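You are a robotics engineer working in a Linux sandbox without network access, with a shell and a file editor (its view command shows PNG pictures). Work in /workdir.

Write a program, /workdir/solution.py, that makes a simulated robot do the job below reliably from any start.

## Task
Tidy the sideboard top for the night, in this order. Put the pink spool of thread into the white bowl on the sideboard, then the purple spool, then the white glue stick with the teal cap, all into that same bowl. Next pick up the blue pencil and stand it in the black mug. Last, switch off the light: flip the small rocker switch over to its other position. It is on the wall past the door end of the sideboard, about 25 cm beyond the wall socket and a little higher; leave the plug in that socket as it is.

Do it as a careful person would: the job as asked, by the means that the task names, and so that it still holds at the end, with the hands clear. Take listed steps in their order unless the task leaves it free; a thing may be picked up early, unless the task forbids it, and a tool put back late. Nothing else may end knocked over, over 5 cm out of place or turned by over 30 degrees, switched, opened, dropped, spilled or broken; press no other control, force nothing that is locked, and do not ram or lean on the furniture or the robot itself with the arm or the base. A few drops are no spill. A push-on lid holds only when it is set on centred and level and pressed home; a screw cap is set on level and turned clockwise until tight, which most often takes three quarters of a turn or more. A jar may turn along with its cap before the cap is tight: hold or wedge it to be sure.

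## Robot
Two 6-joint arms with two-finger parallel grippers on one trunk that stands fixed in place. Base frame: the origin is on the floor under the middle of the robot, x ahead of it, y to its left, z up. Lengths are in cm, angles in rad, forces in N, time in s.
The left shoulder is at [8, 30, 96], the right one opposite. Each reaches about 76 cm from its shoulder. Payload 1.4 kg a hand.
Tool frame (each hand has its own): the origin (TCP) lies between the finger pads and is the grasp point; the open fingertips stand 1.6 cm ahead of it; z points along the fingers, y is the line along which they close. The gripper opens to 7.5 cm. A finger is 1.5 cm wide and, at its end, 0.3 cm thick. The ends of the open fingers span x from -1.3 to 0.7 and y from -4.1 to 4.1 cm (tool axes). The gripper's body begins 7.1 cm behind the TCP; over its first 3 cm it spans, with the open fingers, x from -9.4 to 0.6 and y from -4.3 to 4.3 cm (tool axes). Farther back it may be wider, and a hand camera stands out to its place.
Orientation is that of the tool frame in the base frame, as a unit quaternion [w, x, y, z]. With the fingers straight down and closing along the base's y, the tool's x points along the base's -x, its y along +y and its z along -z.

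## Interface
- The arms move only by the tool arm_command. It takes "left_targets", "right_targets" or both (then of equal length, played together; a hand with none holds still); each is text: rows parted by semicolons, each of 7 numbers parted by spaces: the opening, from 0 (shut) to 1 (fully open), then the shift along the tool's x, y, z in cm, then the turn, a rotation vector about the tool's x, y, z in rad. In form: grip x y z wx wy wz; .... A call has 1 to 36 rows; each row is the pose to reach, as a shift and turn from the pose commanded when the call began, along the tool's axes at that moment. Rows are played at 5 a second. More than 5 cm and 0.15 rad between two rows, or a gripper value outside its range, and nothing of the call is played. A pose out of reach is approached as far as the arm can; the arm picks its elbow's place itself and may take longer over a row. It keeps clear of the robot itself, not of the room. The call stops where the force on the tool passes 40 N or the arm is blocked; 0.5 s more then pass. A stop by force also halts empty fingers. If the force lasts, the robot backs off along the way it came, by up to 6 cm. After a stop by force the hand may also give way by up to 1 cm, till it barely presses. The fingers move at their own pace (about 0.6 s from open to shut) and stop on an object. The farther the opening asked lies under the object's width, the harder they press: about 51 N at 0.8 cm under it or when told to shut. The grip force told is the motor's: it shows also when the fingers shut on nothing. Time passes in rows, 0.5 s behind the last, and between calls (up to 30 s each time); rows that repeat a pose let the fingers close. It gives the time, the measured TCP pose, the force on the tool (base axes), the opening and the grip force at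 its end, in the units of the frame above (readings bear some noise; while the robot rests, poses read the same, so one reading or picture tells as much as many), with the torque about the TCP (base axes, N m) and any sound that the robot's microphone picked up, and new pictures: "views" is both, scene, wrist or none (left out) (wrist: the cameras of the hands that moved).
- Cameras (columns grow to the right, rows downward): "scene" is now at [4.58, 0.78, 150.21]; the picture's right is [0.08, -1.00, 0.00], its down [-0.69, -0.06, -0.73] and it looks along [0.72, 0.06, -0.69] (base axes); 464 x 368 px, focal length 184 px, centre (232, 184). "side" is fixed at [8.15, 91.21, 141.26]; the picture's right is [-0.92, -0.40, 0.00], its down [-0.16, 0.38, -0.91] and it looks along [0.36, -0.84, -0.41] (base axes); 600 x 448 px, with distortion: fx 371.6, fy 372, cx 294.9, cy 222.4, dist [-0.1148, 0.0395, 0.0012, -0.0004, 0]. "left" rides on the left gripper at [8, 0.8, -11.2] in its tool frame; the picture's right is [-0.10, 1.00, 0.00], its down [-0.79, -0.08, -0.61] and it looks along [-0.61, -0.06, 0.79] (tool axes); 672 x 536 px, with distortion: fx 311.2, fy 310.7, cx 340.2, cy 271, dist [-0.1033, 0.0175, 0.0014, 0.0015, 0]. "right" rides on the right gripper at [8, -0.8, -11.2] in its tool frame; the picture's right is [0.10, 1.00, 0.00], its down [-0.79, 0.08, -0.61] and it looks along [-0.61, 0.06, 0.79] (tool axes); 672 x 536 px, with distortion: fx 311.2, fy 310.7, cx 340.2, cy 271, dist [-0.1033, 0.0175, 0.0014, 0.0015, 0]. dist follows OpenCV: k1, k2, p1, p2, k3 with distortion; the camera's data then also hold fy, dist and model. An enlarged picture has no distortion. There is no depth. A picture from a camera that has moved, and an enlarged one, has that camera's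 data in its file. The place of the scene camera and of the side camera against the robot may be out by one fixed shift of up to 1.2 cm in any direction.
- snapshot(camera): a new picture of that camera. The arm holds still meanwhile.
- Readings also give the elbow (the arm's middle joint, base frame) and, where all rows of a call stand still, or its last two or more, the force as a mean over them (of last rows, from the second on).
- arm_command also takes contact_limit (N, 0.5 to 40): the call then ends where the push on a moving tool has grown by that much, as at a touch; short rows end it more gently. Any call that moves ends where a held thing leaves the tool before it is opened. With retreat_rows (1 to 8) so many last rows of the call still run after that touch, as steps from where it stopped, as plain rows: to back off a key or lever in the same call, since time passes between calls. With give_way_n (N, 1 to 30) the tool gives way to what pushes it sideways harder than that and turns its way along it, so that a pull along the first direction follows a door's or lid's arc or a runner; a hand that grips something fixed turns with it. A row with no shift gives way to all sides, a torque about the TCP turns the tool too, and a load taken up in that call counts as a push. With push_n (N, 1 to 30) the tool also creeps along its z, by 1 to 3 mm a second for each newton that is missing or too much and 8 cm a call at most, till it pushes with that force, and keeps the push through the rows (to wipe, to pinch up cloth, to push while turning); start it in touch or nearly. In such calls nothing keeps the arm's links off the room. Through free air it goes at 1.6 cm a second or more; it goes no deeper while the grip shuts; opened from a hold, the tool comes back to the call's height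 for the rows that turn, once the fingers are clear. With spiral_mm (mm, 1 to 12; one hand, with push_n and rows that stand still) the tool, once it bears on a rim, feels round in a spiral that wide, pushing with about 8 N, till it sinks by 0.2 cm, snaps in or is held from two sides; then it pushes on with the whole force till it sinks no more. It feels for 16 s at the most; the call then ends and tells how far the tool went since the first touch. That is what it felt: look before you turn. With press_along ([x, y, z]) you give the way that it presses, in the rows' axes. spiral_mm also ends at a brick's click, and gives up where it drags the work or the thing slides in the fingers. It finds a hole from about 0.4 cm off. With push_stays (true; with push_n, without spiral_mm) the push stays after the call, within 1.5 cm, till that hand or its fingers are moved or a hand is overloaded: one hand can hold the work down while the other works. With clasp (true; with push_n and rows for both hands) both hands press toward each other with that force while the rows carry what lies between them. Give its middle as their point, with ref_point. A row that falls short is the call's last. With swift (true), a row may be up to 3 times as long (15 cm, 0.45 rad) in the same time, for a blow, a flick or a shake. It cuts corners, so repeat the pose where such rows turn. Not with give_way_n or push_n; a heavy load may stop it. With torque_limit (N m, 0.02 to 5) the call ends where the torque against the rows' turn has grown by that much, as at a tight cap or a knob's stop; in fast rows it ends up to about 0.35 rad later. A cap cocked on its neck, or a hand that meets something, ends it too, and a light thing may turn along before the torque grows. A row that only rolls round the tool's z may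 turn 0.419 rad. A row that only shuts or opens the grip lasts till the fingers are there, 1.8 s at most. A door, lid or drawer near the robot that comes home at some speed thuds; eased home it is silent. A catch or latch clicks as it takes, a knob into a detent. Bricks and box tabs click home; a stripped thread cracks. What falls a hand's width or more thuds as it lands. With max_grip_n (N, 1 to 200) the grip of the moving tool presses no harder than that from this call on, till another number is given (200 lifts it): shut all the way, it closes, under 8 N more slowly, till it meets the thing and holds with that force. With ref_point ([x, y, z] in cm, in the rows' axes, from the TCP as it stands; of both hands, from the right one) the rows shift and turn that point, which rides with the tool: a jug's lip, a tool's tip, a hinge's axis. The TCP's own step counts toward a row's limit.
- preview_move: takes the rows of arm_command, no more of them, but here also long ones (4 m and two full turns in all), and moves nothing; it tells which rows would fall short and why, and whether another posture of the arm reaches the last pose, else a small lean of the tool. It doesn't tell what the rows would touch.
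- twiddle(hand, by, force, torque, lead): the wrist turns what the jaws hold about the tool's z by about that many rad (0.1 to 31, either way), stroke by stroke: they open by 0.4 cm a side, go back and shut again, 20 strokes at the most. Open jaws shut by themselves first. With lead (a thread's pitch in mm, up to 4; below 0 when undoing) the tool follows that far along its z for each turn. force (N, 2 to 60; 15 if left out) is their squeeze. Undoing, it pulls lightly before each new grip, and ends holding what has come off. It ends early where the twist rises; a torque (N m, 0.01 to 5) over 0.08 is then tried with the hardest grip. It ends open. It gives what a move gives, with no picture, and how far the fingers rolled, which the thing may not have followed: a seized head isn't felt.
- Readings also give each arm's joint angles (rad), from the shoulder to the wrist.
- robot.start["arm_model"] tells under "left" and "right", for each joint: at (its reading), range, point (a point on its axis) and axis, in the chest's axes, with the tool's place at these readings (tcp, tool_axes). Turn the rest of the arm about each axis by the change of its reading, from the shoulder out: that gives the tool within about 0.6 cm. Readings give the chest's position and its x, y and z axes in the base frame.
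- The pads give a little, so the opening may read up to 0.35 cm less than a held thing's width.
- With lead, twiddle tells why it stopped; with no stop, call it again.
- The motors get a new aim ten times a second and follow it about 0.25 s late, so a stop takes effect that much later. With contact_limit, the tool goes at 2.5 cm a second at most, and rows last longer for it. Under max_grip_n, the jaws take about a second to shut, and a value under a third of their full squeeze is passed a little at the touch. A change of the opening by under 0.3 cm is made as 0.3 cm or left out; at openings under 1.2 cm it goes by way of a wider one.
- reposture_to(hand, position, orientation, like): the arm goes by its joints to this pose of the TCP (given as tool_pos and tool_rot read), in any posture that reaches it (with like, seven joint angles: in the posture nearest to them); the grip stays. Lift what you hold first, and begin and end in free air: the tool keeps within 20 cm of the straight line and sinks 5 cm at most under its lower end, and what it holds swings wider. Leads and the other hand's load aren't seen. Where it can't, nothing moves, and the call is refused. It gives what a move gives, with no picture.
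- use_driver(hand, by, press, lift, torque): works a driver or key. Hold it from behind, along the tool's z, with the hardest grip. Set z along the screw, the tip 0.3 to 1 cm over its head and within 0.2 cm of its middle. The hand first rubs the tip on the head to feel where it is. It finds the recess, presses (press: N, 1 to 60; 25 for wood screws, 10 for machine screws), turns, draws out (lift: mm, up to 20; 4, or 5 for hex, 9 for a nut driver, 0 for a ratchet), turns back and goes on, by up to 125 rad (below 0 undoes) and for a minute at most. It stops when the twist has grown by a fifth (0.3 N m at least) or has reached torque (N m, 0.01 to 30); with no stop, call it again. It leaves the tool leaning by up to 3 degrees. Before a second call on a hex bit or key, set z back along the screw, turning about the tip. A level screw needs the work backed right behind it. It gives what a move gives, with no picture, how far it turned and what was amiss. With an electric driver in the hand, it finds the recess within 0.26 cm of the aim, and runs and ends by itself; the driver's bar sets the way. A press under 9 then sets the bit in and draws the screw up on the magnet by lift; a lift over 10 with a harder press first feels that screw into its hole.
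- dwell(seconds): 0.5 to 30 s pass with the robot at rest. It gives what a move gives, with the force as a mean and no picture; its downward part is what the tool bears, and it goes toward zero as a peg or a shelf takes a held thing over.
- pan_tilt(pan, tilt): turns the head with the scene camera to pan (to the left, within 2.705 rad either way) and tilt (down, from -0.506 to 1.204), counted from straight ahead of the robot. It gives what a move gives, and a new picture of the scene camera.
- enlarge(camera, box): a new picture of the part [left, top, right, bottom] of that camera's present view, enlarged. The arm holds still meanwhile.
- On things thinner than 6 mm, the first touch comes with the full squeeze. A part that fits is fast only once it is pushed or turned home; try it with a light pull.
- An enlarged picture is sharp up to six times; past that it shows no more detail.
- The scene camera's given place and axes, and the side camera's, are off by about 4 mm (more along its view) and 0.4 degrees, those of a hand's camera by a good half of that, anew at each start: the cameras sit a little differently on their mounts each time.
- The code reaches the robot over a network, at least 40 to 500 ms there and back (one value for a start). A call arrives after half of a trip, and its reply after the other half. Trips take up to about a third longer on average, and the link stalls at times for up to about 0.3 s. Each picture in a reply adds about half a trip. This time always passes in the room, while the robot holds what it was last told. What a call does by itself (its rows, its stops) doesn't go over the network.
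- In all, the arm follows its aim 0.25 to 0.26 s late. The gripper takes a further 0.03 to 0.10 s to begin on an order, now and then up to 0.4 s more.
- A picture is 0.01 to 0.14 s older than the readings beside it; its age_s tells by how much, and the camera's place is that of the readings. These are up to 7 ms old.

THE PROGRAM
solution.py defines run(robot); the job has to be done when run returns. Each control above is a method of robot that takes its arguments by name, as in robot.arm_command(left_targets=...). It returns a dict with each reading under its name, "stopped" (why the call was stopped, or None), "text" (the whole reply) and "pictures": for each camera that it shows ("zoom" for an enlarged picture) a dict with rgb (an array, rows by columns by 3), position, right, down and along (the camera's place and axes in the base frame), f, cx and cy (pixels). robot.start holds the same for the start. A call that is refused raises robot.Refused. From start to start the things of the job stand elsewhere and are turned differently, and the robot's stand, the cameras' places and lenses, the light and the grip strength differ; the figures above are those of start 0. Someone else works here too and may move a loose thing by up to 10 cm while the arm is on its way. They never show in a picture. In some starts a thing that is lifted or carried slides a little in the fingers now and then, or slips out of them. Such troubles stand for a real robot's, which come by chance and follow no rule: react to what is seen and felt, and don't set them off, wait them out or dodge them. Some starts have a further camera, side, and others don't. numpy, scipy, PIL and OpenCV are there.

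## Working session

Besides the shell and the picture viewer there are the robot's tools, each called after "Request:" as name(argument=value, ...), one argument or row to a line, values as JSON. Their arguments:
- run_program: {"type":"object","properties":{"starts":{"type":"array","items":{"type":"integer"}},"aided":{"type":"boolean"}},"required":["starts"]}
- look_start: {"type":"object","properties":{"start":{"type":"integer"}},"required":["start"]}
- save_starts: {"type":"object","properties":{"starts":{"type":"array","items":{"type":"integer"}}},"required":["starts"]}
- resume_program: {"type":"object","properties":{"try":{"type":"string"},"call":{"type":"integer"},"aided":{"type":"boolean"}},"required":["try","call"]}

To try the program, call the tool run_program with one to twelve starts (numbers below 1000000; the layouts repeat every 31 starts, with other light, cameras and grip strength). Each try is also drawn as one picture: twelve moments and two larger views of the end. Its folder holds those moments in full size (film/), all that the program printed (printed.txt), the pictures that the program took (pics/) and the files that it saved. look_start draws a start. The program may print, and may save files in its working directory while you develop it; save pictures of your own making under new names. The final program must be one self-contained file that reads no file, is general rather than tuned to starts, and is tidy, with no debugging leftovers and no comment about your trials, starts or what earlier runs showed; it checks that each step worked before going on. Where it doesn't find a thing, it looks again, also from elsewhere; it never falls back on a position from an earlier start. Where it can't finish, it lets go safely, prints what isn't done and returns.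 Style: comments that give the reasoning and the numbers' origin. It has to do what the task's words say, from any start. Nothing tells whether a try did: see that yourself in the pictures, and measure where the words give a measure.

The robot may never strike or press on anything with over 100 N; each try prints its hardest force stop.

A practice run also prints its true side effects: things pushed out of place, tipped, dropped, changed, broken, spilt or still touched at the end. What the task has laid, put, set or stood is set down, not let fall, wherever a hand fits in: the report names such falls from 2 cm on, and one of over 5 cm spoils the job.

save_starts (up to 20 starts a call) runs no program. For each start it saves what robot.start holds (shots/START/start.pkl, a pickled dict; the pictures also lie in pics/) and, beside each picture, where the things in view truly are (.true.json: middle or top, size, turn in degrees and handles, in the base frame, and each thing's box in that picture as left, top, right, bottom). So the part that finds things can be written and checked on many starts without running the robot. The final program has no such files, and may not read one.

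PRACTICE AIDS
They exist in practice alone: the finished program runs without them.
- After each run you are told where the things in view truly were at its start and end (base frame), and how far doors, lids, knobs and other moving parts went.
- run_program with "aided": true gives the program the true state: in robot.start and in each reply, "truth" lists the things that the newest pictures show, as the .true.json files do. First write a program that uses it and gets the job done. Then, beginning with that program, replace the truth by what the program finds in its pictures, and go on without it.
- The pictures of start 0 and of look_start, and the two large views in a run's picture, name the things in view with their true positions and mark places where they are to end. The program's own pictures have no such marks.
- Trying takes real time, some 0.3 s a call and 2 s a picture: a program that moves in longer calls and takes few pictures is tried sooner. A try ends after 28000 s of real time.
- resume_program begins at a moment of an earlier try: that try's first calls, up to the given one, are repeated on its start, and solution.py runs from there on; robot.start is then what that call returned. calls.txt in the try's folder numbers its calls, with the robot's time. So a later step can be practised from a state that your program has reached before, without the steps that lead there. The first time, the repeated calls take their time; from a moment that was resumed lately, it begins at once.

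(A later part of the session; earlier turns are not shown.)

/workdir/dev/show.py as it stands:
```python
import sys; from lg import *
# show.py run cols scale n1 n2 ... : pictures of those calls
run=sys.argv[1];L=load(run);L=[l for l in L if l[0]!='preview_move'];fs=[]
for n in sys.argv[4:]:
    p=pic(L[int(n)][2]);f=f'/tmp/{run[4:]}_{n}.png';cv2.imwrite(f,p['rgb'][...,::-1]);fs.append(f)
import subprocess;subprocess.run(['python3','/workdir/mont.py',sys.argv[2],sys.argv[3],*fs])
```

Request:
run_program(
  starts=[2,9,10,11,12,13],
  aided=true,
)

```text
start 2: the program ran to its end; ended at 247 s after 165 calls; force stops 0; side effects: none; picture: runs/010_start2/film.png
truly, at the start (base frame, cm): thread spool middle [56.3, -13.0, 82.1], turned -148.0 degrees; finished blue flower bowl middle [54.0, 5.0, 83.0], turned 90.0 degrees; thread spool middle [40.0, -3.9, 82.1], turned 145.0 degrees; glue stick middle [42.0, -13.9, 84.8], turned 132.0 degrees; pencil middle [41.8, 26.0, 80.4], turned -119.0 degrees; mug middle [57.1, 31.1, 84.7], turned 123.0 degrees; light switch rocker middle [78.4, -40.0, 119.3], turned to 7.0 degrees (shut -7.0, open 7.0); gift card middle [47.8, 57.0, 80.2], its own corners [[44.5, 63.6, 80.0], [43.6, 50.9, 80.0], [51.1, 50.4, 80.0], [52.0, 63.1, 80.0]], 100% lying open; top sideboard drawer middle [52.2, 52.0, 63.0], slid to 0.0 (shut 0.0, open 30.8); ink pad middle [67.8, 54.0, 80.8], turned -90.0 degrees; iron cord middle [70.8, -17.7, 73.8]; silicone iron rest middle [68.8, 6.0, 80.3], turned -90.0 degrees; iron heat dial middle [68.8, 4.5, 88.5], turned to 0.0 degrees (shut 0.0, open 270.0); iron middle [68.8, 6.0, 88.2], turned -90.0 degrees; iron plug middle [78.8, -16.0, 104.0], turned -90.0 degrees
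truly, at the end (base frame, cm): thread spool middle [55.3, 7.6, 82.6], turned -125.0 degrees; finished blue flower bowl middle [54.0, 5.0, 83.0], turned 90.0 degrees; thread spool middle [55.5, 3.0, 82.6], turned 120.0 degrees; glue stick middle [52.3, 5.1, 85.3], turned 152.0 degrees; pencil middle [57.3, 31.3, 87.8], turned -55.0 degrees; mug middle [57.1, 31.1, 84.7], turned 123.0 degrees; light switch rocker middle [78.4, -40.0, 119.3], turned to -7.0 degrees (shut -7.0, open 7.0); gift card middle [47.8, 57.0, 80.2], its own corners [[44.5, 63.6, 80.0], [43.6, 50.9, 80.0], [51.1, 50.4, 80.0], [52.0, 63.1, 80.0]], 100% lying open
truly, parts that move: light switch rocker turns from -7 (shut) to 7 (open) degrees: 7 at the start, -7 to 7 on the way, -7 at the end; top sideboard drawer slides from 0 (shut) to 308 (open) mm: 0 at the start, 0 to 0 on the way, 0 at the end; iron heat dial turns from 0 (shut) to 270 (open) degrees: 0 at the start, 0 to 0 on the way, 0 at the end; right sideboard door turns from 0 (shut) to 108 (open) degrees: 0 at the start, 0 to 0 on the way, 0 at the end
All done.

start 9: the program ran to its end; ended at 274 s after 163 calls; force stops 0; side effects: none; picture: runs/010_start9/film.png
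truly, at the start (base frame, cm): thread spool middle [42.5, 0.2, 82.1], turned 175.0 degrees; finished blue flower bowl middle [53.8, 12.0, 83.0], turned -91.0 degrees; thread spool middle [53.5, -2.0, 82.1], turned -62.0 degrees; glue stick middle [44.9, -4.9, 84.8], turned 122.0 degrees; pencil middle [44.0, 28.5, 80.4], turned 15.0 degrees; mug middle [56.3, 42.1, 84.7], turned 168.0 degrees; light switch rocker middle [78.4, -30.0, 119.3], turned to 7.0 degrees (shut -7.0, open 7.0); iron heat dial middle [68.8, 14.5, 88.5], turned to 0.0 degrees (shut 0.0, open 270.0); iron middle [68.8, 16.0, 88.2], turned -90.0 degrees; silicone iron rest middle [68.8, 16.0, 80.3], turned -90.0 degrees; gift card middle [47.8, 67.0, 80.2], its own corners [[44.5, 73.6, 80.0], [43.6, 60.9, 80.0], [51.1, 60.4, 80.0], [52.0, 73.1, 80.0]], 100% lying open; iron cord middle [70.8, -7.7, 73.8]; top sideboard drawer middle [52.2, 62.0, 63.0], slid to 0.0 (shut 0.0, open 30.8); ink pad middle [67.8, 64.0, 80.8], turned -90.0 degrees
truly, at the end (base frame, cm): thread spool middle [51.8, 21.8, 82.6], turned -134.0 degrees; finished blue flower bowl middle [54.8, 21.5, 83.0], turned -86.0 degrees; thread spool middle [56.1, 19.8, 82.6], turned -57.0 degrees; glue stick middle [56.5, 23.4, 85.3], turned 132.0 degrees; pencil middle [48.3, 7.1, 80.4], turned -28.0 degrees; mug middle [56.3, 42.1, 84.7], turned 168.0 degrees; light switch rocker middle [78.4, -30.0, 119.3], turned to 7.0 degrees (shut -7.0, open 7.0); gift card middle [47.8, 67.0, 80.2], its own corners [[44.5, 73.6, 80.0], [43.6, 60.9, 80.0], [51.1, 60.4, 80.0], [52.0, 73.1, 80.0]], 100% lying open; stained plywood gift tag middle [47.8, 84.0, 80.1], turned -81.0 degrees
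truly, parts that move: light switch rocker turns from -7 (shut) to 7 (open) degrees: 7 at the start, 7 to 7 on the way, 7 at the end; iron heat dial turns from 0 (shut) to 270 (open) degrees: 0 at the start, 0 to 0 on the way, 0 at the end; top sideboard drawer slides from 0 (shut) to 308 (open) mm: 0 at the start, 0 to 0 on the way, 0 at the end; right sideboard door turns from 0 (shut) to 108 (open) degrees: 0 at the start, 0 to 0 on the way, 0 at the end
Setback with the pencil: there is no free way into the mug
Setback with the pencil: the pencil is no longer where it was
Setback with the pencil: the pencil is no longer where it was
Setback with the pencil: the pencil is no longer where it was
Setback with the pencil: the pencil is no longer where it was
Setback with the pencil: the pencil is no longer where it was
Not done: pencil, light switch

start 10: the program ran to its end; ended at 275 s after 162 calls; force stops 1, the hardest at 40 N; side effects: none; picture: runs/010_start10/film.png
truly, at the start (base frame, cm): thread spool middle [51.3, -7.4, 82.1], turned -120.0 degrees; finished blue flower bowl middle [54.0, 5.0, 83.0], turned 90.0 degrees; thread spool middle [40.9, -10.9, 82.1], turned -171.0 degrees; glue stick middle [41.3, -2.9, 84.8], turned 158.0 degrees; pencil middle [41.6, 10.6, 80.4], turned -104.0 degrees; mug middle [50.9, 35.4, 84.7], turned 166.0 degrees; light switch rocker middle [78.4, -40.0, 119.3], turned to 7.0 degrees (shut -7.0, open 7.0); gift card middle [47.8, 57.0, 80.2], its own corners [[44.5, 63.6, 80.0], [43.6, 50.9, 80.0], [51.1, 50.4, 80.0], [52.0, 63.1, 80.0]], 100% lying open; iron cord middle [70.8, -17.7, 73.8]; top sideboard drawer middle [52.2, 52.0, 63.0], slid to 0.0 (shut 0.0, open 30.8); ink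 pad middle [67.8, 54.0, 80.8], turned -90.0 degrees; iron heat dial middle [68.8, 4.5, 88.5], turned to 0.0 degrees (shut 0.0, open 270.0); silicone iron rest middle [68.8, 6.0, 80.3], turned -90.0 degrees; iron middle [68.8, 6.0, 88.2], turned -90.0 degrees; iron plug middle [78.8, -16.0, 104.0], turned -90.0 degrees
truly, at the end (base frame, cm): thread spool middle [55.4, 7.7, 82.6], turned -104.0 degrees; finished blue flower bowl middle [54.1, 5.0, 83.0], turned 90.0 degrees; thread spool middle [55.5, 2.9, 82.6], turned 122.0 degrees; glue stick middle [52.9, 5.9, 85.3], turned 173.0 degrees; pencil middle [50.9, 37.4, 88.9], turned 114.0 degrees; mug middle [50.9, 35.4, 84.7], turned 166.0 degrees; light switch rocker middle [78.4, -40.0, 119.3], turned to -7.0 degrees (shut -7.0, open 7.0); gift card middle [47.8, 57.0, 80.2], its own corners [[44.5, 63.6, 80.0], [43.6, 50.9, 80.0], [51.1, 50.4, 80.0], [52.0, 63.1, 80.0]], 100% lying open
truly, parts that move: light switch rocker turns from -7 (shut) to 7 (open) degrees: 7 at the start, -7 to 7 on the way, -7 at the end; top sideboard drawer slides from 0 (shut) to 308 (open) mm: 0 at the start, 0 to 0 on the way, 0 at the end; iron heat dial turns from 0 (shut) to 270 (open) degrees: 0 at the start, 0 to 0 on the way, 0 at the end; right sideboard door turns from 0 (shut) to 108 (open) degrees: 0 at the start, 0 to 0 on the way, 0 at the end
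All done.

start 11: the program ran to its end; ended at 263 s after 157 calls; force stops 0; side effects: none; picture: runs/010_start11/film.png
truly, at the start (base frame, cm): thread spool middle [39.2, -3.2, 82.1], turned 18.0 degrees; finished blue flower bowl middle [44.0, 10.0, 83.0], turned 90.0 degrees; thread spool middle [30.4, -10.6, 82.1], turned 14.0 degrees; glue stick middle [41.3, -8.1, 84.8], turned -63.0 degrees; pencil middle [38.5, 31.2, 80.4], turned 94.0 degrees; mug middle [59.7, 32.2, 84.7], turned 16.0 degrees; light switch rocker middle [68.4, -35.0, 119.3], turned to 7.0 degrees (shut -7.0, open 7.0); iron heat dial middle [58.8, 9.5, 88.5], turned to 0.0 degrees (shut 0.0, open 270.0); silicone iron rest middle [58.8, 11.0, 80.3], turned -90.0 degrees; iron middle [58.8, 11.0, 88.2], turned -90.0 degrees; iron cord middle [60.8, -12.7, 73.8]; gift card middle [37.8, 62.0, 80.2], its own corners [[34.5, 68.6, 80.0], [33.6, 55.9, 80.0], [41.1, 55.4, 80.0], [42.0, 68.1, 80.0]], 100% lying open; ink pad middle [57.8, 59.0, 80.8], turned -90.0 degrees; top sideboard drawer middle [42.2, 57.0, 63.0], slid to 0.0 (shut 0.0, open 30.8); iron plug middle [68.8, -11.0, 104.0], turned -90.0 degrees
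truly, at the end (base frame, cm): thread spool middle [37.6, 16.4, 82.6], turned 89.0 degrees; finished blue flower bowl middle [40.4, 16.5, 83.0], turned 89.0 degrees; thread spool middle [41.7, 14.6, 82.6], turned 15.0 degrees; glue stick middle [42.2, 18.2, 85.3], turned -33.0 degrees; pencil middle [56.4, 32.8, 87.8], turned 139.0 degrees; mug middle [59.7, 32.2, 84.7], turned 16.0 degrees; light switch rocker middle [68.4, -35.0, 119.3], turned to -7.0 degrees (shut -7.0, open 7.0); gift card middle [37.8, 62.0, 80.2], its own corners [[34.5, 68.6, 80.0], [33.6, 55.9, 80.0], [41.1, 55.4, 80.0], [42.0, 68.1, 80.0]], 100% lying open; ink pad middle [57.8, 59.0, 80.8], turned -90.0 degrees; iron plug middle [68.8, -11.0, 104.0], turned -90.0 degrees
truly, parts that move: light switch rocker turns from -7 (shut) to 7 (open) degrees: 7 at the start, -7 to 7 on the way, -7 at the end; iron heat dial turns from 0 (shut) to 270 (open) degrees: 0 at the start, 0 to 0 on the way, 0 at the end; top sideboard drawer slides from 0 (shut) to 308 (open) mm: 0 at the start, 0 to 0 on the way, 0 at the end; right sideboard door turns from 0 (shut) to 108 (open) degrees: 0 at the start, 0 to 0 on the way, 0 at the end
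All done.

start 12: the program ran to its end; ended at 236 s after 157 calls; force stops 0; side effects: none; picture: runs/010_start12/film.png
truly, at the start (base frame, cm): thread spool middle [43.0, 4.8, 82.1], turned 164.0 degrees; finished blue flower bowl middle [44.0, 15.0, 83.0], turned 90.0 degrees; thread spool middle [44.8, -5.8, 82.1], turned 43.0 degrees; glue stick middle [32.2, 15.2, 84.8], turned 106.0 degrees; pencil middle [39.6, 35.9, 80.4], turned 86.0 degrees; mug middle [56.8, 38.7, 84.7], turned 134.0 degrees; light switch rocker middle [68.4, -30.0, 119.3], turned to 7.0 degrees (shut -7.0, open 7.0); iron heat dial middle [58.8, 14.5, 88.5], turned to 0.0 degrees (shut 0.0, open 270.0); iron middle [58.8, 16.0, 88.2], turned -90.0 degrees; silicone iron rest middle [58.8, 16.0, 80.3], turned -90.0 degrees; iron cord middle [60.8, -7.7, 73.8]; gift card middle [37.8, 67.0, 80.2], its own corners [[34.5, 73.6, 80.0], [33.6, 60.9, 80.0], [41.1, 60.4, 80.0], [42.0, 73.1, 80.0]], 100% lying open; ink pad middle [57.8, 64.0, 80.8], turned -90.0 degrees; iron plug middle [68.8, -6.0, 104.0], turned -90.0 degrees; top sideboard drawer middle [42.2, 62.0, 63.0], slid to 0.0 (shut 0.0, open 30.8)
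truly, at the end (base frame, cm): thread spool middle [41.8, 14.9, 82.6], turned -109.0 degrees; finished blue flower bowl middle [44.0, 15.0, 83.0], turned 90.0 degrees; thread spool middle [45.0, 13.2, 82.6], turned 20.0 degrees; glue stick middle [45.1, 16.7, 85.3], turned 115.0 degrees; pencil middle [57.0, 40.1, 88.7], turned 109.0 degrees; mug middle [56.8, 38.7, 84.7], turned 134.0 degrees; light switch rocker middle [68.4, -30.0, 119.3], turned to -7.0 degrees (shut -7.0, open 7.0); gift card middle [37.8, 67.0, 80.2], its own corners [[34.5, 73.6, 80.0], [33.6, 60.9, 80.0], [41.1, 60.4, 80.0], [42.0, 73.1, 80.0]], 100% lying open; ink pad middle [57.8, 64.0, 80.8], turned -90.0 degrees
truly, parts that move: light switch rocker turns from -7 (shut) to 7 (open) degrees: 7 at the start, -7 to 7 on the way, -7 at the end; iron heat dial turns from 0 (shut) to 270 (open) degrees: 0 at the start, 0 to 0 on the way, 0 at the end; top sideboard drawer slides from 0 (shut) to 308 (open) mm: 0 at the start, 0 to 0 on the way, 0 at the end; right sideboard door turns from 0 (shut) to 108 (open) degrees: 0 at the start, 0 to 0 on the way, 0 at the end
All done.

start 13: the program ran to its end; ended at 289 s after 177 calls; force stops 0; side effects: none; picture: runs/010_start13/film.png
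truly, at the start (base frame, cm): thread spool middle [55.2, -8.3, 82.1], turned 76.0 degrees; finished blue flower bowl middle [49.0, 10.0, 83.0], turned 90.0 degrees; thread spool middle [48.7, -3.0, 82.1], turned 114.0 degrees; glue stick middle [35.5, 1.2, 84.8], turned -35.0 degrees; pencil middle [39.0, 29.2, 80.4], turned -124.0 degrees; mug middle [61.1, 35.7, 84.7], turned 9.0 degrees; light switch rocker middle [73.4, -35.0, 119.3], turned to 7.0 degrees (shut -7.0, open 7.0); iron heat dial middle [63.8, 9.5, 88.5], turned to 0.0 degrees (shut 0.0, open 270.0); silicone iron rest middle [63.8, 11.0, 80.3], turned -90.0 degrees; iron middle [63.8, 11.0, 88.2], turned -90.0 degrees; gift card middle [42.8, 62.0, 80.2], its own corners [[39.5, 68.6, 80.0], [38.6, 55.9, 80.0], [46.1, 55.4, 80.0], [47.0, 68.1, 80.0]], 100% lying open; iron cord middle [65.8, -12.7, 73.8]; ink pad middle [62.8, 59.0, 80.8], turned -90.0 degrees; top sideboard drawer middle [47.2, 57.0, 63.0], slid to 0.0 (shut 0.0, open 30.8); iron plug middle [73.8, -11.0, 104.0], turned -90.0 degrees
truly, at the end (base frame, cm): thread spool middle [48.7, 12.7, 82.6], turned 45.0 degrees; finished blue flower bowl middle [47.1, 14.8, 83.0], turned 92.0 degrees; thread spool middle [44.6, 14.9, 82.6], turned 153.0 degrees; glue stick middle [48.2, 16.7, 85.3], turned -6.0 degrees; pencil middle [57.8, 37.9, 88.8], turned 119.0 degrees; mug middle [61.1, 35.7, 84.7], turned 9.0 degrees; light switch rocker middle [73.4, -35.0, 119.3], turned to -7.0 degrees (shut -7.0, open 7.0); gift card middle [42.8, 62.0, 80.2], its own corners [[39.5, 68.6, 80.0], [38.6, 55.9, 80.0], [46.1, 55.4, 80.0], [47.0, 68.1, 80.0]], 100% lying open; ink pad middle [62.8, 59.0, 80.8], turned -90.0 degrees
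truly, parts that move: light switch rocker turns from -7 (shut) to 7 (open) degrees: 7 at the start, -7 to 7 on the way, -7 at the end; iron heat dial turns from 0 (shut) to 270 (open) degrees: 0 at the start, 0 to 0 on the way, 0 at the end; top sideboard drawer slides from 0 (shut) to 308 (open) mm: 0 at the start, 0 to 0 on the way, 0 at the end; right sideboard door turns from 0 (shut) to 108 (open) degrees: 0 at the start, 0 to 0 on the way, 0 at the end
Setback with the pencil: the pencil is no longer where it was
All done.
```

```bash
cd /workdir; cat tr.sh; grep -n '======== pencil' runs/010_start9/trace.txt; awk '/======== pencil/{f=1} f' runs/010_start9/trace.txt | grep -v 'arm_command' | cut -c1-200 | head -90
```

```text
#!/bin/bash
# tr.sh run from to : compact trace
awk -v a=$2 -v b=$3 '{ if (match($0,/^\[ *[0-9]+/)) n=substr($0,2,RLENGTH-1)+0; if (n>=a && n<=b) print }' runs/$1/trace.txt | grep -v 'snapshot\|enlarge\|pan_tilt' | sed -e 's/ t= *[0-9.]*\]/]/; s/  */ /g; s/ax\[0\. 0\. 1\.\] //; s/(0\.[0-9]s)//; s/ gf=[0-9.]*//; s/stopped in //; s/(left hand)//; s/(right hand)//; s/contact_limit/cl/' | cut -c1-190
216:[101 t= 155.6] ======== pencil
[101 t= 155.6] ======== pencil
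[101 t= 155.6] plan_grasp left [39.45 28.24 81.71] yt(15, 10) $2.04 (0.5s)
[101 t= 155.6] travel left [39.45 28.24 88.71] yt(15, 10)
[102 t= 160.0]    l rows=14 pos=[39.52 28.2  89.17] F=[-2.  2.  2.] open=3.17 gf=0.1    
[103 t= 160.0]    snapshot {'camera': 'left'}
[103 t= 160.0] look twist=[0.1  1.97 2.3 ] yt(16, 10) (0.1s)
[103 t= 160.0] register pencil moved=False offset=[ 0.39  1.34 -0.15] (0.0s)
[103 t= 160.0] notice False (0.1s)
[103 t= 160.0] inspect moved=False pencil: [44.76 29.68 80.4 ] ax[ 0.96  0.26 -0.  ] s1.00 err[0.76 1.18 0.  ] (0.2s)
[103 t= 160.0] descend left [39.45 28.23 81.71] yt(15, 10) $2.04
[104 t= 161.7]    l rows=4 pos=[39.4  28.22 86.75] F=[2. 1. 1.] open=3.17 gf=0.0    
[105 t= 163.1]    l rows=4 pos=[39.52 28.25 84.14] F=[-0.  1.  2.] open=3.17 gf=0.0    
[106 t= 163.1]    snapshot {'camera': 'left'}
[106 t= 163.1] look twist=[-0.06  1.93  2.43] yt(15, 10) (0.1s)
[107 t= 164.6]    l rows=4 pos=[39.43 28.16 82.9 ] F=[-2. -0.  1.] open=3.17 gf=0.0    
[107 t= 164.6] feel line=[39.45 28.23 81.71]
[108 t= 166.0]    l rows=4 pos=[39.47 28.21 82.24] F=[0. 0. 2.] open=3.17 gf=0.1    
[109 t= 167.4]    l rows=4 pos=[39.46 28.24 81.58] F=[ 0. -1.  6.] open=3.17 gf=0.1    
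[110 t= 168.8]    l rows=4 pos=[39.46 28.25 81.54] F=[ 0. -2.  8.] open=3.17 gf=0.1    
[111 t= 170.2]    l rows=4 pos=[39.46 28.23 81.49] F=[ 2. -0. 12.] open=3.17 gf=0.1    
[112 t= 171.5]    l rows=4 pos=[39.45 28.21 81.59] F=[0. 0. 3.] open=3.17 gf=0.0    
[112 t= 171.5] feel ended 0.12 past (0.0s)
[113 t= 173.3]    l rows=4 pos=[39.5  28.23 81.71] F=[ 2. -1.  3.] open=0.61 gf=50.8    
[114 t= 175.5]    l rows=8 pos=[38.96 28.3  87.67] F=[ 0. -1. -2.] open=0.61 gf=51.4 IH[0.5 0.  0.1] z[85.5, 86.7]   
[114 t= 175.5] descend -> True held=(array([-5.2 ,  0.  ,  2.24]), array([-0.98,  0.  ,  0.17])) (0.1s)
[114 t= 175.5] place
[114 t= 175.5] SETBACK come_over_vessel there is no free way into the mug
[114 t= 175.5] plan_top left [43.71 10.22 81.71] yt(-28, 10) $0.50 (0.1s)
[114 t= 175.5] travel left [43.71 10.22 88.71] yt(-28, 10)
[115 t= 180.2]    l rows=20 pos=[43.95 10.26 89.88] F=[-3.  1.  1.] open=0.61 gf=51.2 IH[0.5 0.5 0.1] z[88.0, 89.2]   
[116 t= 182.4]    l rows=8 pos=[43.89 10.13 86.17] F=[ 1. -1.  2.] open=0.61 gf=51.3 IH[0.5 0.7 0. ] z[84.4, 85.2]   
[117 t= 184.3]    l rows=7 pos=[43.67 10.23 83.19] F=[-1. -0.  0.] open=0.61 gf=50.7 IH[0.4 0.7 0. ] z[81.3, 82.2]   
[117 t= 184.3] feel line=[43.71 10.22 81.71]
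[118 t= 185.7]    l rows=4 pos=[43.6  10.25 82.33] F=[0. 1. 1.] open=0.61 gf=50.6 IH[0.4 0.6 0. ] z[80.4, 81.4]   
[119 t= 187.1]    l rows=4 pos=[43.81 10.17 81.82] F=[ 0. -0.  2.] open=0.61 gf=51.4 IH[0.5 0.6 0.1] z[80.0, 80.8]   
[120 t= 188.4]    l rows=4 pos=[43.87 10.1  81.71] F=[ 3. -1.  6.] open=0.61 gf=51.4 IH[ 0.5  0.7 -0. ] z[80.0, 80.8]   
[121 t= 189.8]    l rows=4 pos=[43.89 10.13 81.67] F=[ 3. -2. 10.] open=0.61 gf=51.2 IH[ 0.5  0.6 -0.1] z[80.0, 80.8]   
[122 t= 191.2]    l rows=4 pos=[43.86 10.11 81.76] F=[ 1. -0.  3.] open=0.61 gf=51.0 IH[0.5 0.7 0. ] z[80.0, 80.8]   
[122 t= 191.2] feel ended -0.05 past (0.0s)
[123 t= 194.0]    l rows=10 pos=[43.56  9.52 81.8 ] F=[-1. -1.  3.] open=3.04 gf=0.0    
[124 t= 196.1]    l rows=8 pos=[43.27 10.66 87.14] F=[ 0. -0. -2.] open=3.06 gf=0.0    
[125 t= 201.0]    l rows=21 pos=[ 25.71  56.71 105.26] F=[4. 6. 4.] open=3.06 gf=0.1    
[126 t= 202.1]    pan_tilt {'pan': 0.2, 'tilt': 0.95}
[127 t= 202.1]    enlarge {'camera': 'scene', 'box': [183, 140, 329, 260]}
[128 t= 202.1]    enlarge {'camera': 'scene', 'box': [99, 131, 249, 242]}
[128 t= 202.1] survey missing=[]
              bowl: [55.5  22.35 83.05] ax[0. 0. 1.] s0.84 err[0.7  0.85 0.05]
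              mug: [59.1  43.05 84.75] ax[0. 0. 1.] s0.58 err[0.95 1.34 0.05]
              pink spool: [52.68 22.98 82.65] ax[0. 0. 1.] s0.75 err[0.88 1.18 0.05]
              purple spool: [56.67 20.7  82.65] ax[0. 0. 1.] s0.75 err[0.57 0.9  0.05]
              glue stick: [57.13 24.32 85.35] ax[0. 0. 1.] s0.96 err[0.63 0.92 0.05]
              pencil: [48.98  7.56 80.4 ] ax[ 0.88 -0.47 -0.  ] s1.00 err[0.68 0.46 0.  ] (0.3s)
[128 t= 202.1] plan_grasp left [52.16  5.88 81.76] yt(-28, 20) $3.47 (0.4s)
[128 t= 202.1] travel left [52.16  5.88 88.76] yt(-28, 20)
[129 t= 208.2]    l rows=23 pos=[52.19  5.89 89.51] F=[2. 1. 2.] open=3.06 gf=0.0    
[130 t= 208.2]    snapshot {'camera': 'left'}
[130 t= 208.2] look twist=[0.49 2.08 2.39] yt(-28, 21) (0.1s)
[130 t= 208.2] SETBACK inspect the pencil is no longer where it was
[131 t= 209.8]    l rows=4 pos=[52.17  5.79 91.86] F=[-9.  6. -2.] open=3.06 gf=0.1    
[132 t= 214.9]    l rows=23 pos=[ 25.55  56.   105.07] F=[2. 3. 4.] open=3.06 gf=0.1    
[133 t= 216.0]    pan_tilt {'pan': 0.2, 'tilt': 0.95}
[134 t= 216.0]    enlarge {'camera': 'scene', 'box': [183, 140, 329, 260]}
[135 t= 216.0]    enlarge {'camera': 'scene', 'box': [99, 131, 249, 242]}
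[135 t= 216.0] survey missing=[]
              bowl: [55.5  22.35 83.05] ax[0. 0. 1.] s0.84 err[0.7  0.85 0.05]
              mug: [59.1  43.05 84.75] ax[0. 0. 1.] s0.59 err[0.95 1.34 0.05]
              pink spool: [52.84 22.94 82.65] ax[0. 0. 1.] s0.75 err[1.04 1.14 0.05]
              purple spool: [56.67 20.72 82.65] ax[0. 0. 1.] s0.75 err[0.57 0.92 0.05]
              glue stick: [57.18 24.33 85.35] ax[0. 0. 1.] s0.95 err[0.68 0.93 0.05]
              pencil: [48.98  7.56 80.4 ] ax[ 0.88 -0.47 -0.  ] s1.00 err[0.68 0.46 0.  ] (0.3s)
[135 t= 216.0] plan_grasp left [53.4   5.22 81.76] yt(-48, 20) $5.11 (0.5s)
[135 t= 216.0] travel left [53.4   5.22 88.76] yt(-48, 20)
[136 t= 222.4]    l rows=24 pos=[53.13  5.62 89.56] F=[ 1. -1.  2.] open=3.06 gf=0.1    
[137 t= 222.4]    snapshot {'camera': 'left'}
[137 t= 222.4] look twist=[0.91 1.92 2.  ] yt(-47, 20) (0.1s)
[137 t= 222.4] SETBACK inspect the pencil is no longer where it was
[138 t= 224.0]    l rows=4 pos=[53.28  5.48 91.75] F=[-10.   6.  -3.] open=3.06 gf=0.0    
[139 t= 229.3]    l rows=24 pos=[ 25.84  56.24 105.1 ] F=[2. 2. 1.] open=3.06 gf=0.0    
[140 t= 230.4]    pan_tilt {'pan': 0.2, 'tilt': 0.95}
[141 t= 230.4]    enlarge {'camera': 'scene', 'box': [183, 140, 329, 260]}
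[142 t= 230.4]    enlarge {'camera': 'scene', 'box': [99, 131, 249, 242]}
[142 t= 230.4] survey missing=[]
              bowl: [55.5  22.35 83.05] ax[0. 0. 1.] s0.84 err[0.7  0.85 0.05]
              mug: [59.1  43.05 84.75] ax[0. 0. 1.] s0.58 err[0.95 1.34 0.05]
              pink spool: [52.81 22.97 82.65] ax[0. 0. 1.] s0.75 err[1.01 1.17 0.05]
              purple spool: [56.69 20.72 82.65] ax[0. 0. 1.] s0.75 err[0.59 0.92 0.05]
              glue stick: [57.16 24.33 85.35] ax[0. 0. 1.] s0.96 err[0.66 0.93 0.05]
              pencil: [48.98  7.56 80.4 ] ax[ 0.88 -0.47 -0.  ] s1.00 err[0.68 0.46 0.  ] (0.3s)
[142 t= 230.4] plan_grasp left [53.4   5.22 81.76] yt(-8, 20) $5.58 (0.5s)
[142 t= 230.4] travel left [53.4   5.22 88.76] yt(-8, 20)
```

```bash
cd /workdir; grep -n -i 'stop' runs/010_start10/trace.txt | cut -c1-260; cat dev/shim.py | head -80
```

```text
322:[156 t= 263.4]    r rows=4 pos=[ 75.87 -39.18 121.18] F=[-8. -1. -2.] open=0.0 gf=0.3   STOP stopped in row 4 (right hand): the force on the tool passed its limit at 40 N (the readings are from after the stop) heard: click
# dev-only tracing wrapped round the program
import pickle as _pk, time as _tm, traceback as _tb, functools as _ft
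np.set_printoptions(precision=2, suppress=True, linewidth=200)
_S = dict(n=0, t=0.0, truth={}, log=[], f=None)
def _say(*a):
    if _S['f'] is None: _S['f'] = open('trace.txt', 'w')
    print(f"[{_S['n']:3d} t={_S['t']:6.1f}]", *a, file=_S['f'], flush=True)
def _take_truth(reply):
    T = reply.get('truth')
    if not T: return
    if isinstance(T, dict): T = T.get('things', [])
    sp = [t for t in T if t['name'] == 'thread spool']
    for t in T:
        if t['name'] != 'thread spool': _S['truth'][t['name']] = t
    if len(sp) == 2: _S['truth']['sp0'], _S['truth']['sp1'] = sp
    elif len(sp) == 1:
        ks = [k for k in ('sp0', 'sp1') if k in _S['truth']]
        if len(ks) == 2:
            k = min(ks, key=lambda k: norm(np.array(_S['truth'][k]['centre']) - sp[0]['centre']))
            _S['truth'][k] = sp[0]
_KEY = {PINK: 'sp0', PURPLE: 'sp1', GLUE: 'glue stick', PENCIL: 'pencil', MUG: 'mug', BOWL: 'finished blue flower bowl', 'switch': 'light switch rocker'}
def _true(name):
    t = _S['truth'].get(_KEY[name])
    if not t: return None
    c = np.array(t['centre'])
    if name == MUG: c = c - flat(np.array(t['handles'][0]) - c) * .35
    return c
def _d(name, thing):
    if thing is None: return f'{name}: None'
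    c = _true(name)
    return f"{name}: {thing.centre} ax{np.round(thing.axis, 2)} s{thing.score:.2f}" + ('' if c is None else f' err{thing.centre - c}')
def _yt(R):
    f = np.cross(R[:, 1], UP)
    return int(round(np.degrees(bearing(f)))), int(round(np.degrees(np.arctan2(R[:, 2] @ f, -R[2, 2]))))
class _Proxy:
    def __init__(s, r):
        s._r = r; s.start = r.start; s.Refused = r.Refused; _take_truth(r.start)
        _S['log'].append(('start', {}, {k: v for k, v in r.start.items()}))
    def __getattr__(s, name):
        fn = getattr(s._r, name)
        def call(**k):
            try: rep = fn(**k)
            except s._r.Refused as e:
                _say('REFUSED', name, e); raise
            if name != 'preview_move': _S['n'] += 1
            _S['t'] = rep.get('t', _S['t']); old = dict(_S['truth']); _take_truth(rep)
            job = _S.get('job'); heldn = [a.held[0] for a in job.arms.values() if a.held] if job else []
            for n_, k_ in _KEY.items():
                if k_ in old and n_ not in heldn and norm(np.array(old[k_]['centre']) - _S['truth'][k_]['centre']) > 0.25:
                    _say('MOVED', n_, old[k_]['centre'], _S['truth'][k_]['centre'], 'z', old[k_].get('foot_top_z'), _S['truth'][k_].get('foot_top_z'), 'tilt', _S['truth'][k_].get('tilt'))
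            _S['log'].append((name, k, rep))
            if name == 'arm_command':
                side = 'left' if 'left_targets' in k else 'right'
                rows = k[side + '_targets'].split(';')
                g = lambda key: np.array(rep[f'{side}_{key}'])
                ih = ''
                if job and job.arms[side].held and _true(job.arms[side].held[0]) is not None:
                    a_ = job.arms[side]; keep = a_.reading; a_.reading = rep; t_ = _S['truth'][_KEY[a_.held[0]]]
                    ih = f"IH{np.round((_true(a_.held[0]) - a_.read('tool_pos')) @ a_.axes - a_.held[1].centre, 1)} z{t_['foot_top_z']}"; a_.reading = keep
                _say(f"   {side[0]} rows={len(rows)} pos={g('tool_pos') + (job.arms[side].offset if job else 0)} F={np.round(g('wrist_force'), 0)} open={g('opening')} gf={g('finger_force')}", ih,
                     {a: b for a, b in k.items() if 'targets' not in a} or '', f"STOP {rep['stopped'].replace('the force on the tool changed by as much as was asked', 'touch').split('; the comm')[0]}" if rep['stopped'] else '',
                     ' '.join(l for l in rep['text'].split('\n') if 'heard' in l.lower() or 'reach' in l.lower()))
            else: _say('  ', name, k)
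            return rep
        return call
def _wrap(owner, name, after=None, before=None):
    fn = owner[name] if isinstance(owner, dict) else getattr(owner, name)
    @_ft.wraps(fn)
    def w(*a, **k):
        if before: _say(before(*a, **k))
        t0 = _tm.process_time()
        try: r = fn(*a, **k)
        except Setback as e:
            if not getattr(e, 'said', 0): _say('SETBACK', name, e); e.said = 1
            raise
        if after: _say(after(r, *a, **k), f'({_tm.process_time() - t0:.1f}s)')
        return r
    if isinstance(owner, dict): owner[name] = w
    else: setattr(owner, name, w)
exec(open('/workdir/dev/shim_hooks.py').read())
```

```bash
cd /workdir; python3 dev/show.py 010_start9 2 1 130 137 128 103; ./tr.sh 010_start10 138 162; cat dev/replay.py
```

```text
[138] l rows=15 pos=[ 25.61 55.77 106.57] F=[-0. -2. -2.] open=5.85 
[141] survey missing=[]
 bowl: [54.6 5.55 83.05] s0.90 err[0.5 0.55 0.05]
 mug: [53.55 36.15 84.75] s0.60 err[0.83 1.24 0.05]
 pink spool: [55.87 8.81 82.65] s0.75 err[0.47 1.11 0.05]
 purple spool: [56.07 3.6 82.65] s0.75 err[0.57 0.7 0.05]
 glue stick: [53.5 6.55 85.35] s0.98 err[0.6 0.65 0.05]
 pencil: [53.55 36.15 89.1 ] s1.00 err[ 2.65 -1.25 0.2 ] 
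[141] put_away pencil -> True (3.5s)
[143] switch: [ 80.37 -39.99 119.18] ax[1. 0. 0.] s0.73 err[ 1.97 0.01 -0.12] 
[144] switch: [ 78.5 -39.1 120.17] ax[1. 0. 0.] s0.86 err[0.1 0.9 0.87] 
[144] switch: [ 78.5 -39.1 120.17] ax[1. 0. 0.] s0.86 err[0.1 0.9 0.87] lean=0.8506058228641845 
[144] press
[144] travel right [ 64.86 -39.01 116.04] yt(-5, 115)
[145] r rows=17 pos=[ 64.22 -39.7 116.68] F=[ 1. -1. 0.] open=0.0 
[146] r rows=3 pos=[ 64.78 -39.03 115.47] F=[-4. 0. 1.] open=0.0 
[147] look twist=[-0.67 -2.25 3.02] yt(-4, 115) 
[148] switch: [ 80.68 -39.65 119.15] ax[1. 0. 0.] s0.98 err[ 2.28 0.35 -0.15] 
[149] r rows=8 pos=[ 70.21 -38.79 118.96] F=[-9. 1. -1.] open=0.0 
[150] look twist=[-0.73 -1.96 3.23] yt(-4, 115) 
[151] switch: [ 78.46 -39.18 120.26] ax[1. 0. 0.] s0.97 err[0.06 0.82 0.96] 
[152] r rows=5 pos=[ 72.42 -38.91 121.02] F=[-8. 1. -2.] open=0.0 
[153] r rows=4 pos=[ 74.38 -38.99 121.13] F=[-13. 1. -3.] open=0.0 
[153] feel line=[ 75.86 -38.98 121.04]
[154] r rows=4 pos=[ 75. -39.03 121.16] F=[-9. 1. -2.] open=0.0 
[155] r rows=4 pos=[ 75.68 -38.98 121.05] F=[-18. 2. -3.] open=0.0 
[156] r rows=4 pos=[ 75.87 -39.18 121.18] F=[-8. -1. -2.] open=0.0 STOP row 4 : the force on the tool passed its limit at 40 N (the readings are from after the stop) heard: click
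[156] feel ended 0.01 past 
[157] r rows=11 pos=[ 74.01 -39.03 119.95] F=[ 8. -2. 1.] open=0.0 
[158] r rows=8 pos=[ 65.87 -38.87 121.21] F=[ 7. -1. 2.] open=0.0 
[159] r rows=17 pos=[ 34.09 -39.46 103. ] F=[4. 0. 2.] open=0.0 
[161] switch: [ 80.83 -40.22 118.98] ax[1. 0. 0.] s0.73 err[ 2.43 -0.22 -0.32] 
[162] switch: [ 78.49 -39.11 120.18] ax[1. 0. 0.] s0.86 err[0.09 0.89 0.88] 
[162] switch: [ 78.49 -39.11 120.18] ax[1. 0. 0.] s0.86 err[0.09 0.89 0.88] lean=-0.6075469878981682 
[162] END
"""replay(run): re-executes the run's own solution on its log; returns the state at every picture"""
import copy, os, types, sys
from lg import *
class End(BaseException): pass
def replay(run, upto=10**9):
    cache=f'/workdir/runs/{run}/states.pkl'
    L=[l for l in load(run) if l[0]!='preview_move']
    if os.path.exists(cache): return L,pickle.load(open(cache,'rb'))
    src=open(f'/workdir/runs/{run}/solution.py').read().split("\nexec(open(")[0]
    m=types.ModuleType('old');sys.modules['old']=m;exec(src,m.__dict__)
    def dec(r):
        r=dict(r)
        if r.get('pictures'): r['pictures']={c:pic(r,c) for c in r['pictures']}
        return r
    S={'n':0};states={}
    def snap():
        j=S.get('job')
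        if not j: return
        tt=lambda t:(t.centre.copy(),t.axis.copy(),t.score)
        states[S['n']]=dict(things={k:tt(t) for k,t in j.world.things.items()},iron=j.world.iron,room=j.world.room,wall=j.world.wall and tt(j.world.wall),
          arms={k:dict(twist=a.twist,offset=a.offset,opening=a.opening,located=a.located,parked=a.parked,held=a.held and (a.held[0],tt(a.held[1])),reading={q:v for q,v in a.reading.items() if q not in('pictures','truth')}) for k,a in j.arms.items()})
    class Fake:
        class Refused(Exception): pass
        start=dec(L[0][2])
        def __getattr__(s,name):
            def f(**k):
                if S['n'] not in states: snap()
                S['n']+=1
                if S['n']>=len(L) or L[S['n']][0]!=name: print('diverged at',S['n']);raise End
                return dec(L[S['n']][2])
            return f
    oi=m.Job.__init__
    def init(s,r): oi(s,r);S['job']=s
    m.Job.__init__=init
    ol=m.Arm.look
    def look(a,*x,**k): v=ol(a,*x,**k);snap();return v
    m.Arm.look=look
    m.print=lambda *a:None
    try: m.run(Fake())
    except End: pass
    pickle.dump(states,open(cache,'wb'))
    return L,states
def restore(L,states,n):
    """world, arms and view (of call n's picture) in the present code"""
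    import sol
    st=states[n];T=lambda t:sol.Thing(*t)
    w=sol.World();w.things={k:T(t) for k,t in st['things'].items()};w.iron=st['iron'];w.room=st['room'];w.wall=st['wall'] and T(st['wall'])
    arms={}
    for k,d in st['arms'].items():
        a=sol.Arm(Rb(L[0][2]),k);a.__dict__.update(d);a.held=d['held'] and (d['held'][0],T(d['held'][1]));arms[k]=a
    cam=L[n][1].get('camera','scene');view=None
    if L[n][2].get('pictures'):
        p=pic(L[n][2]);view=arms[cam].own_view(p) if cam in arms else sol.View(p)
    return w,arms,view
if __name__=='__main__':
    for r in sys.argv[1:]: replay(r)
```

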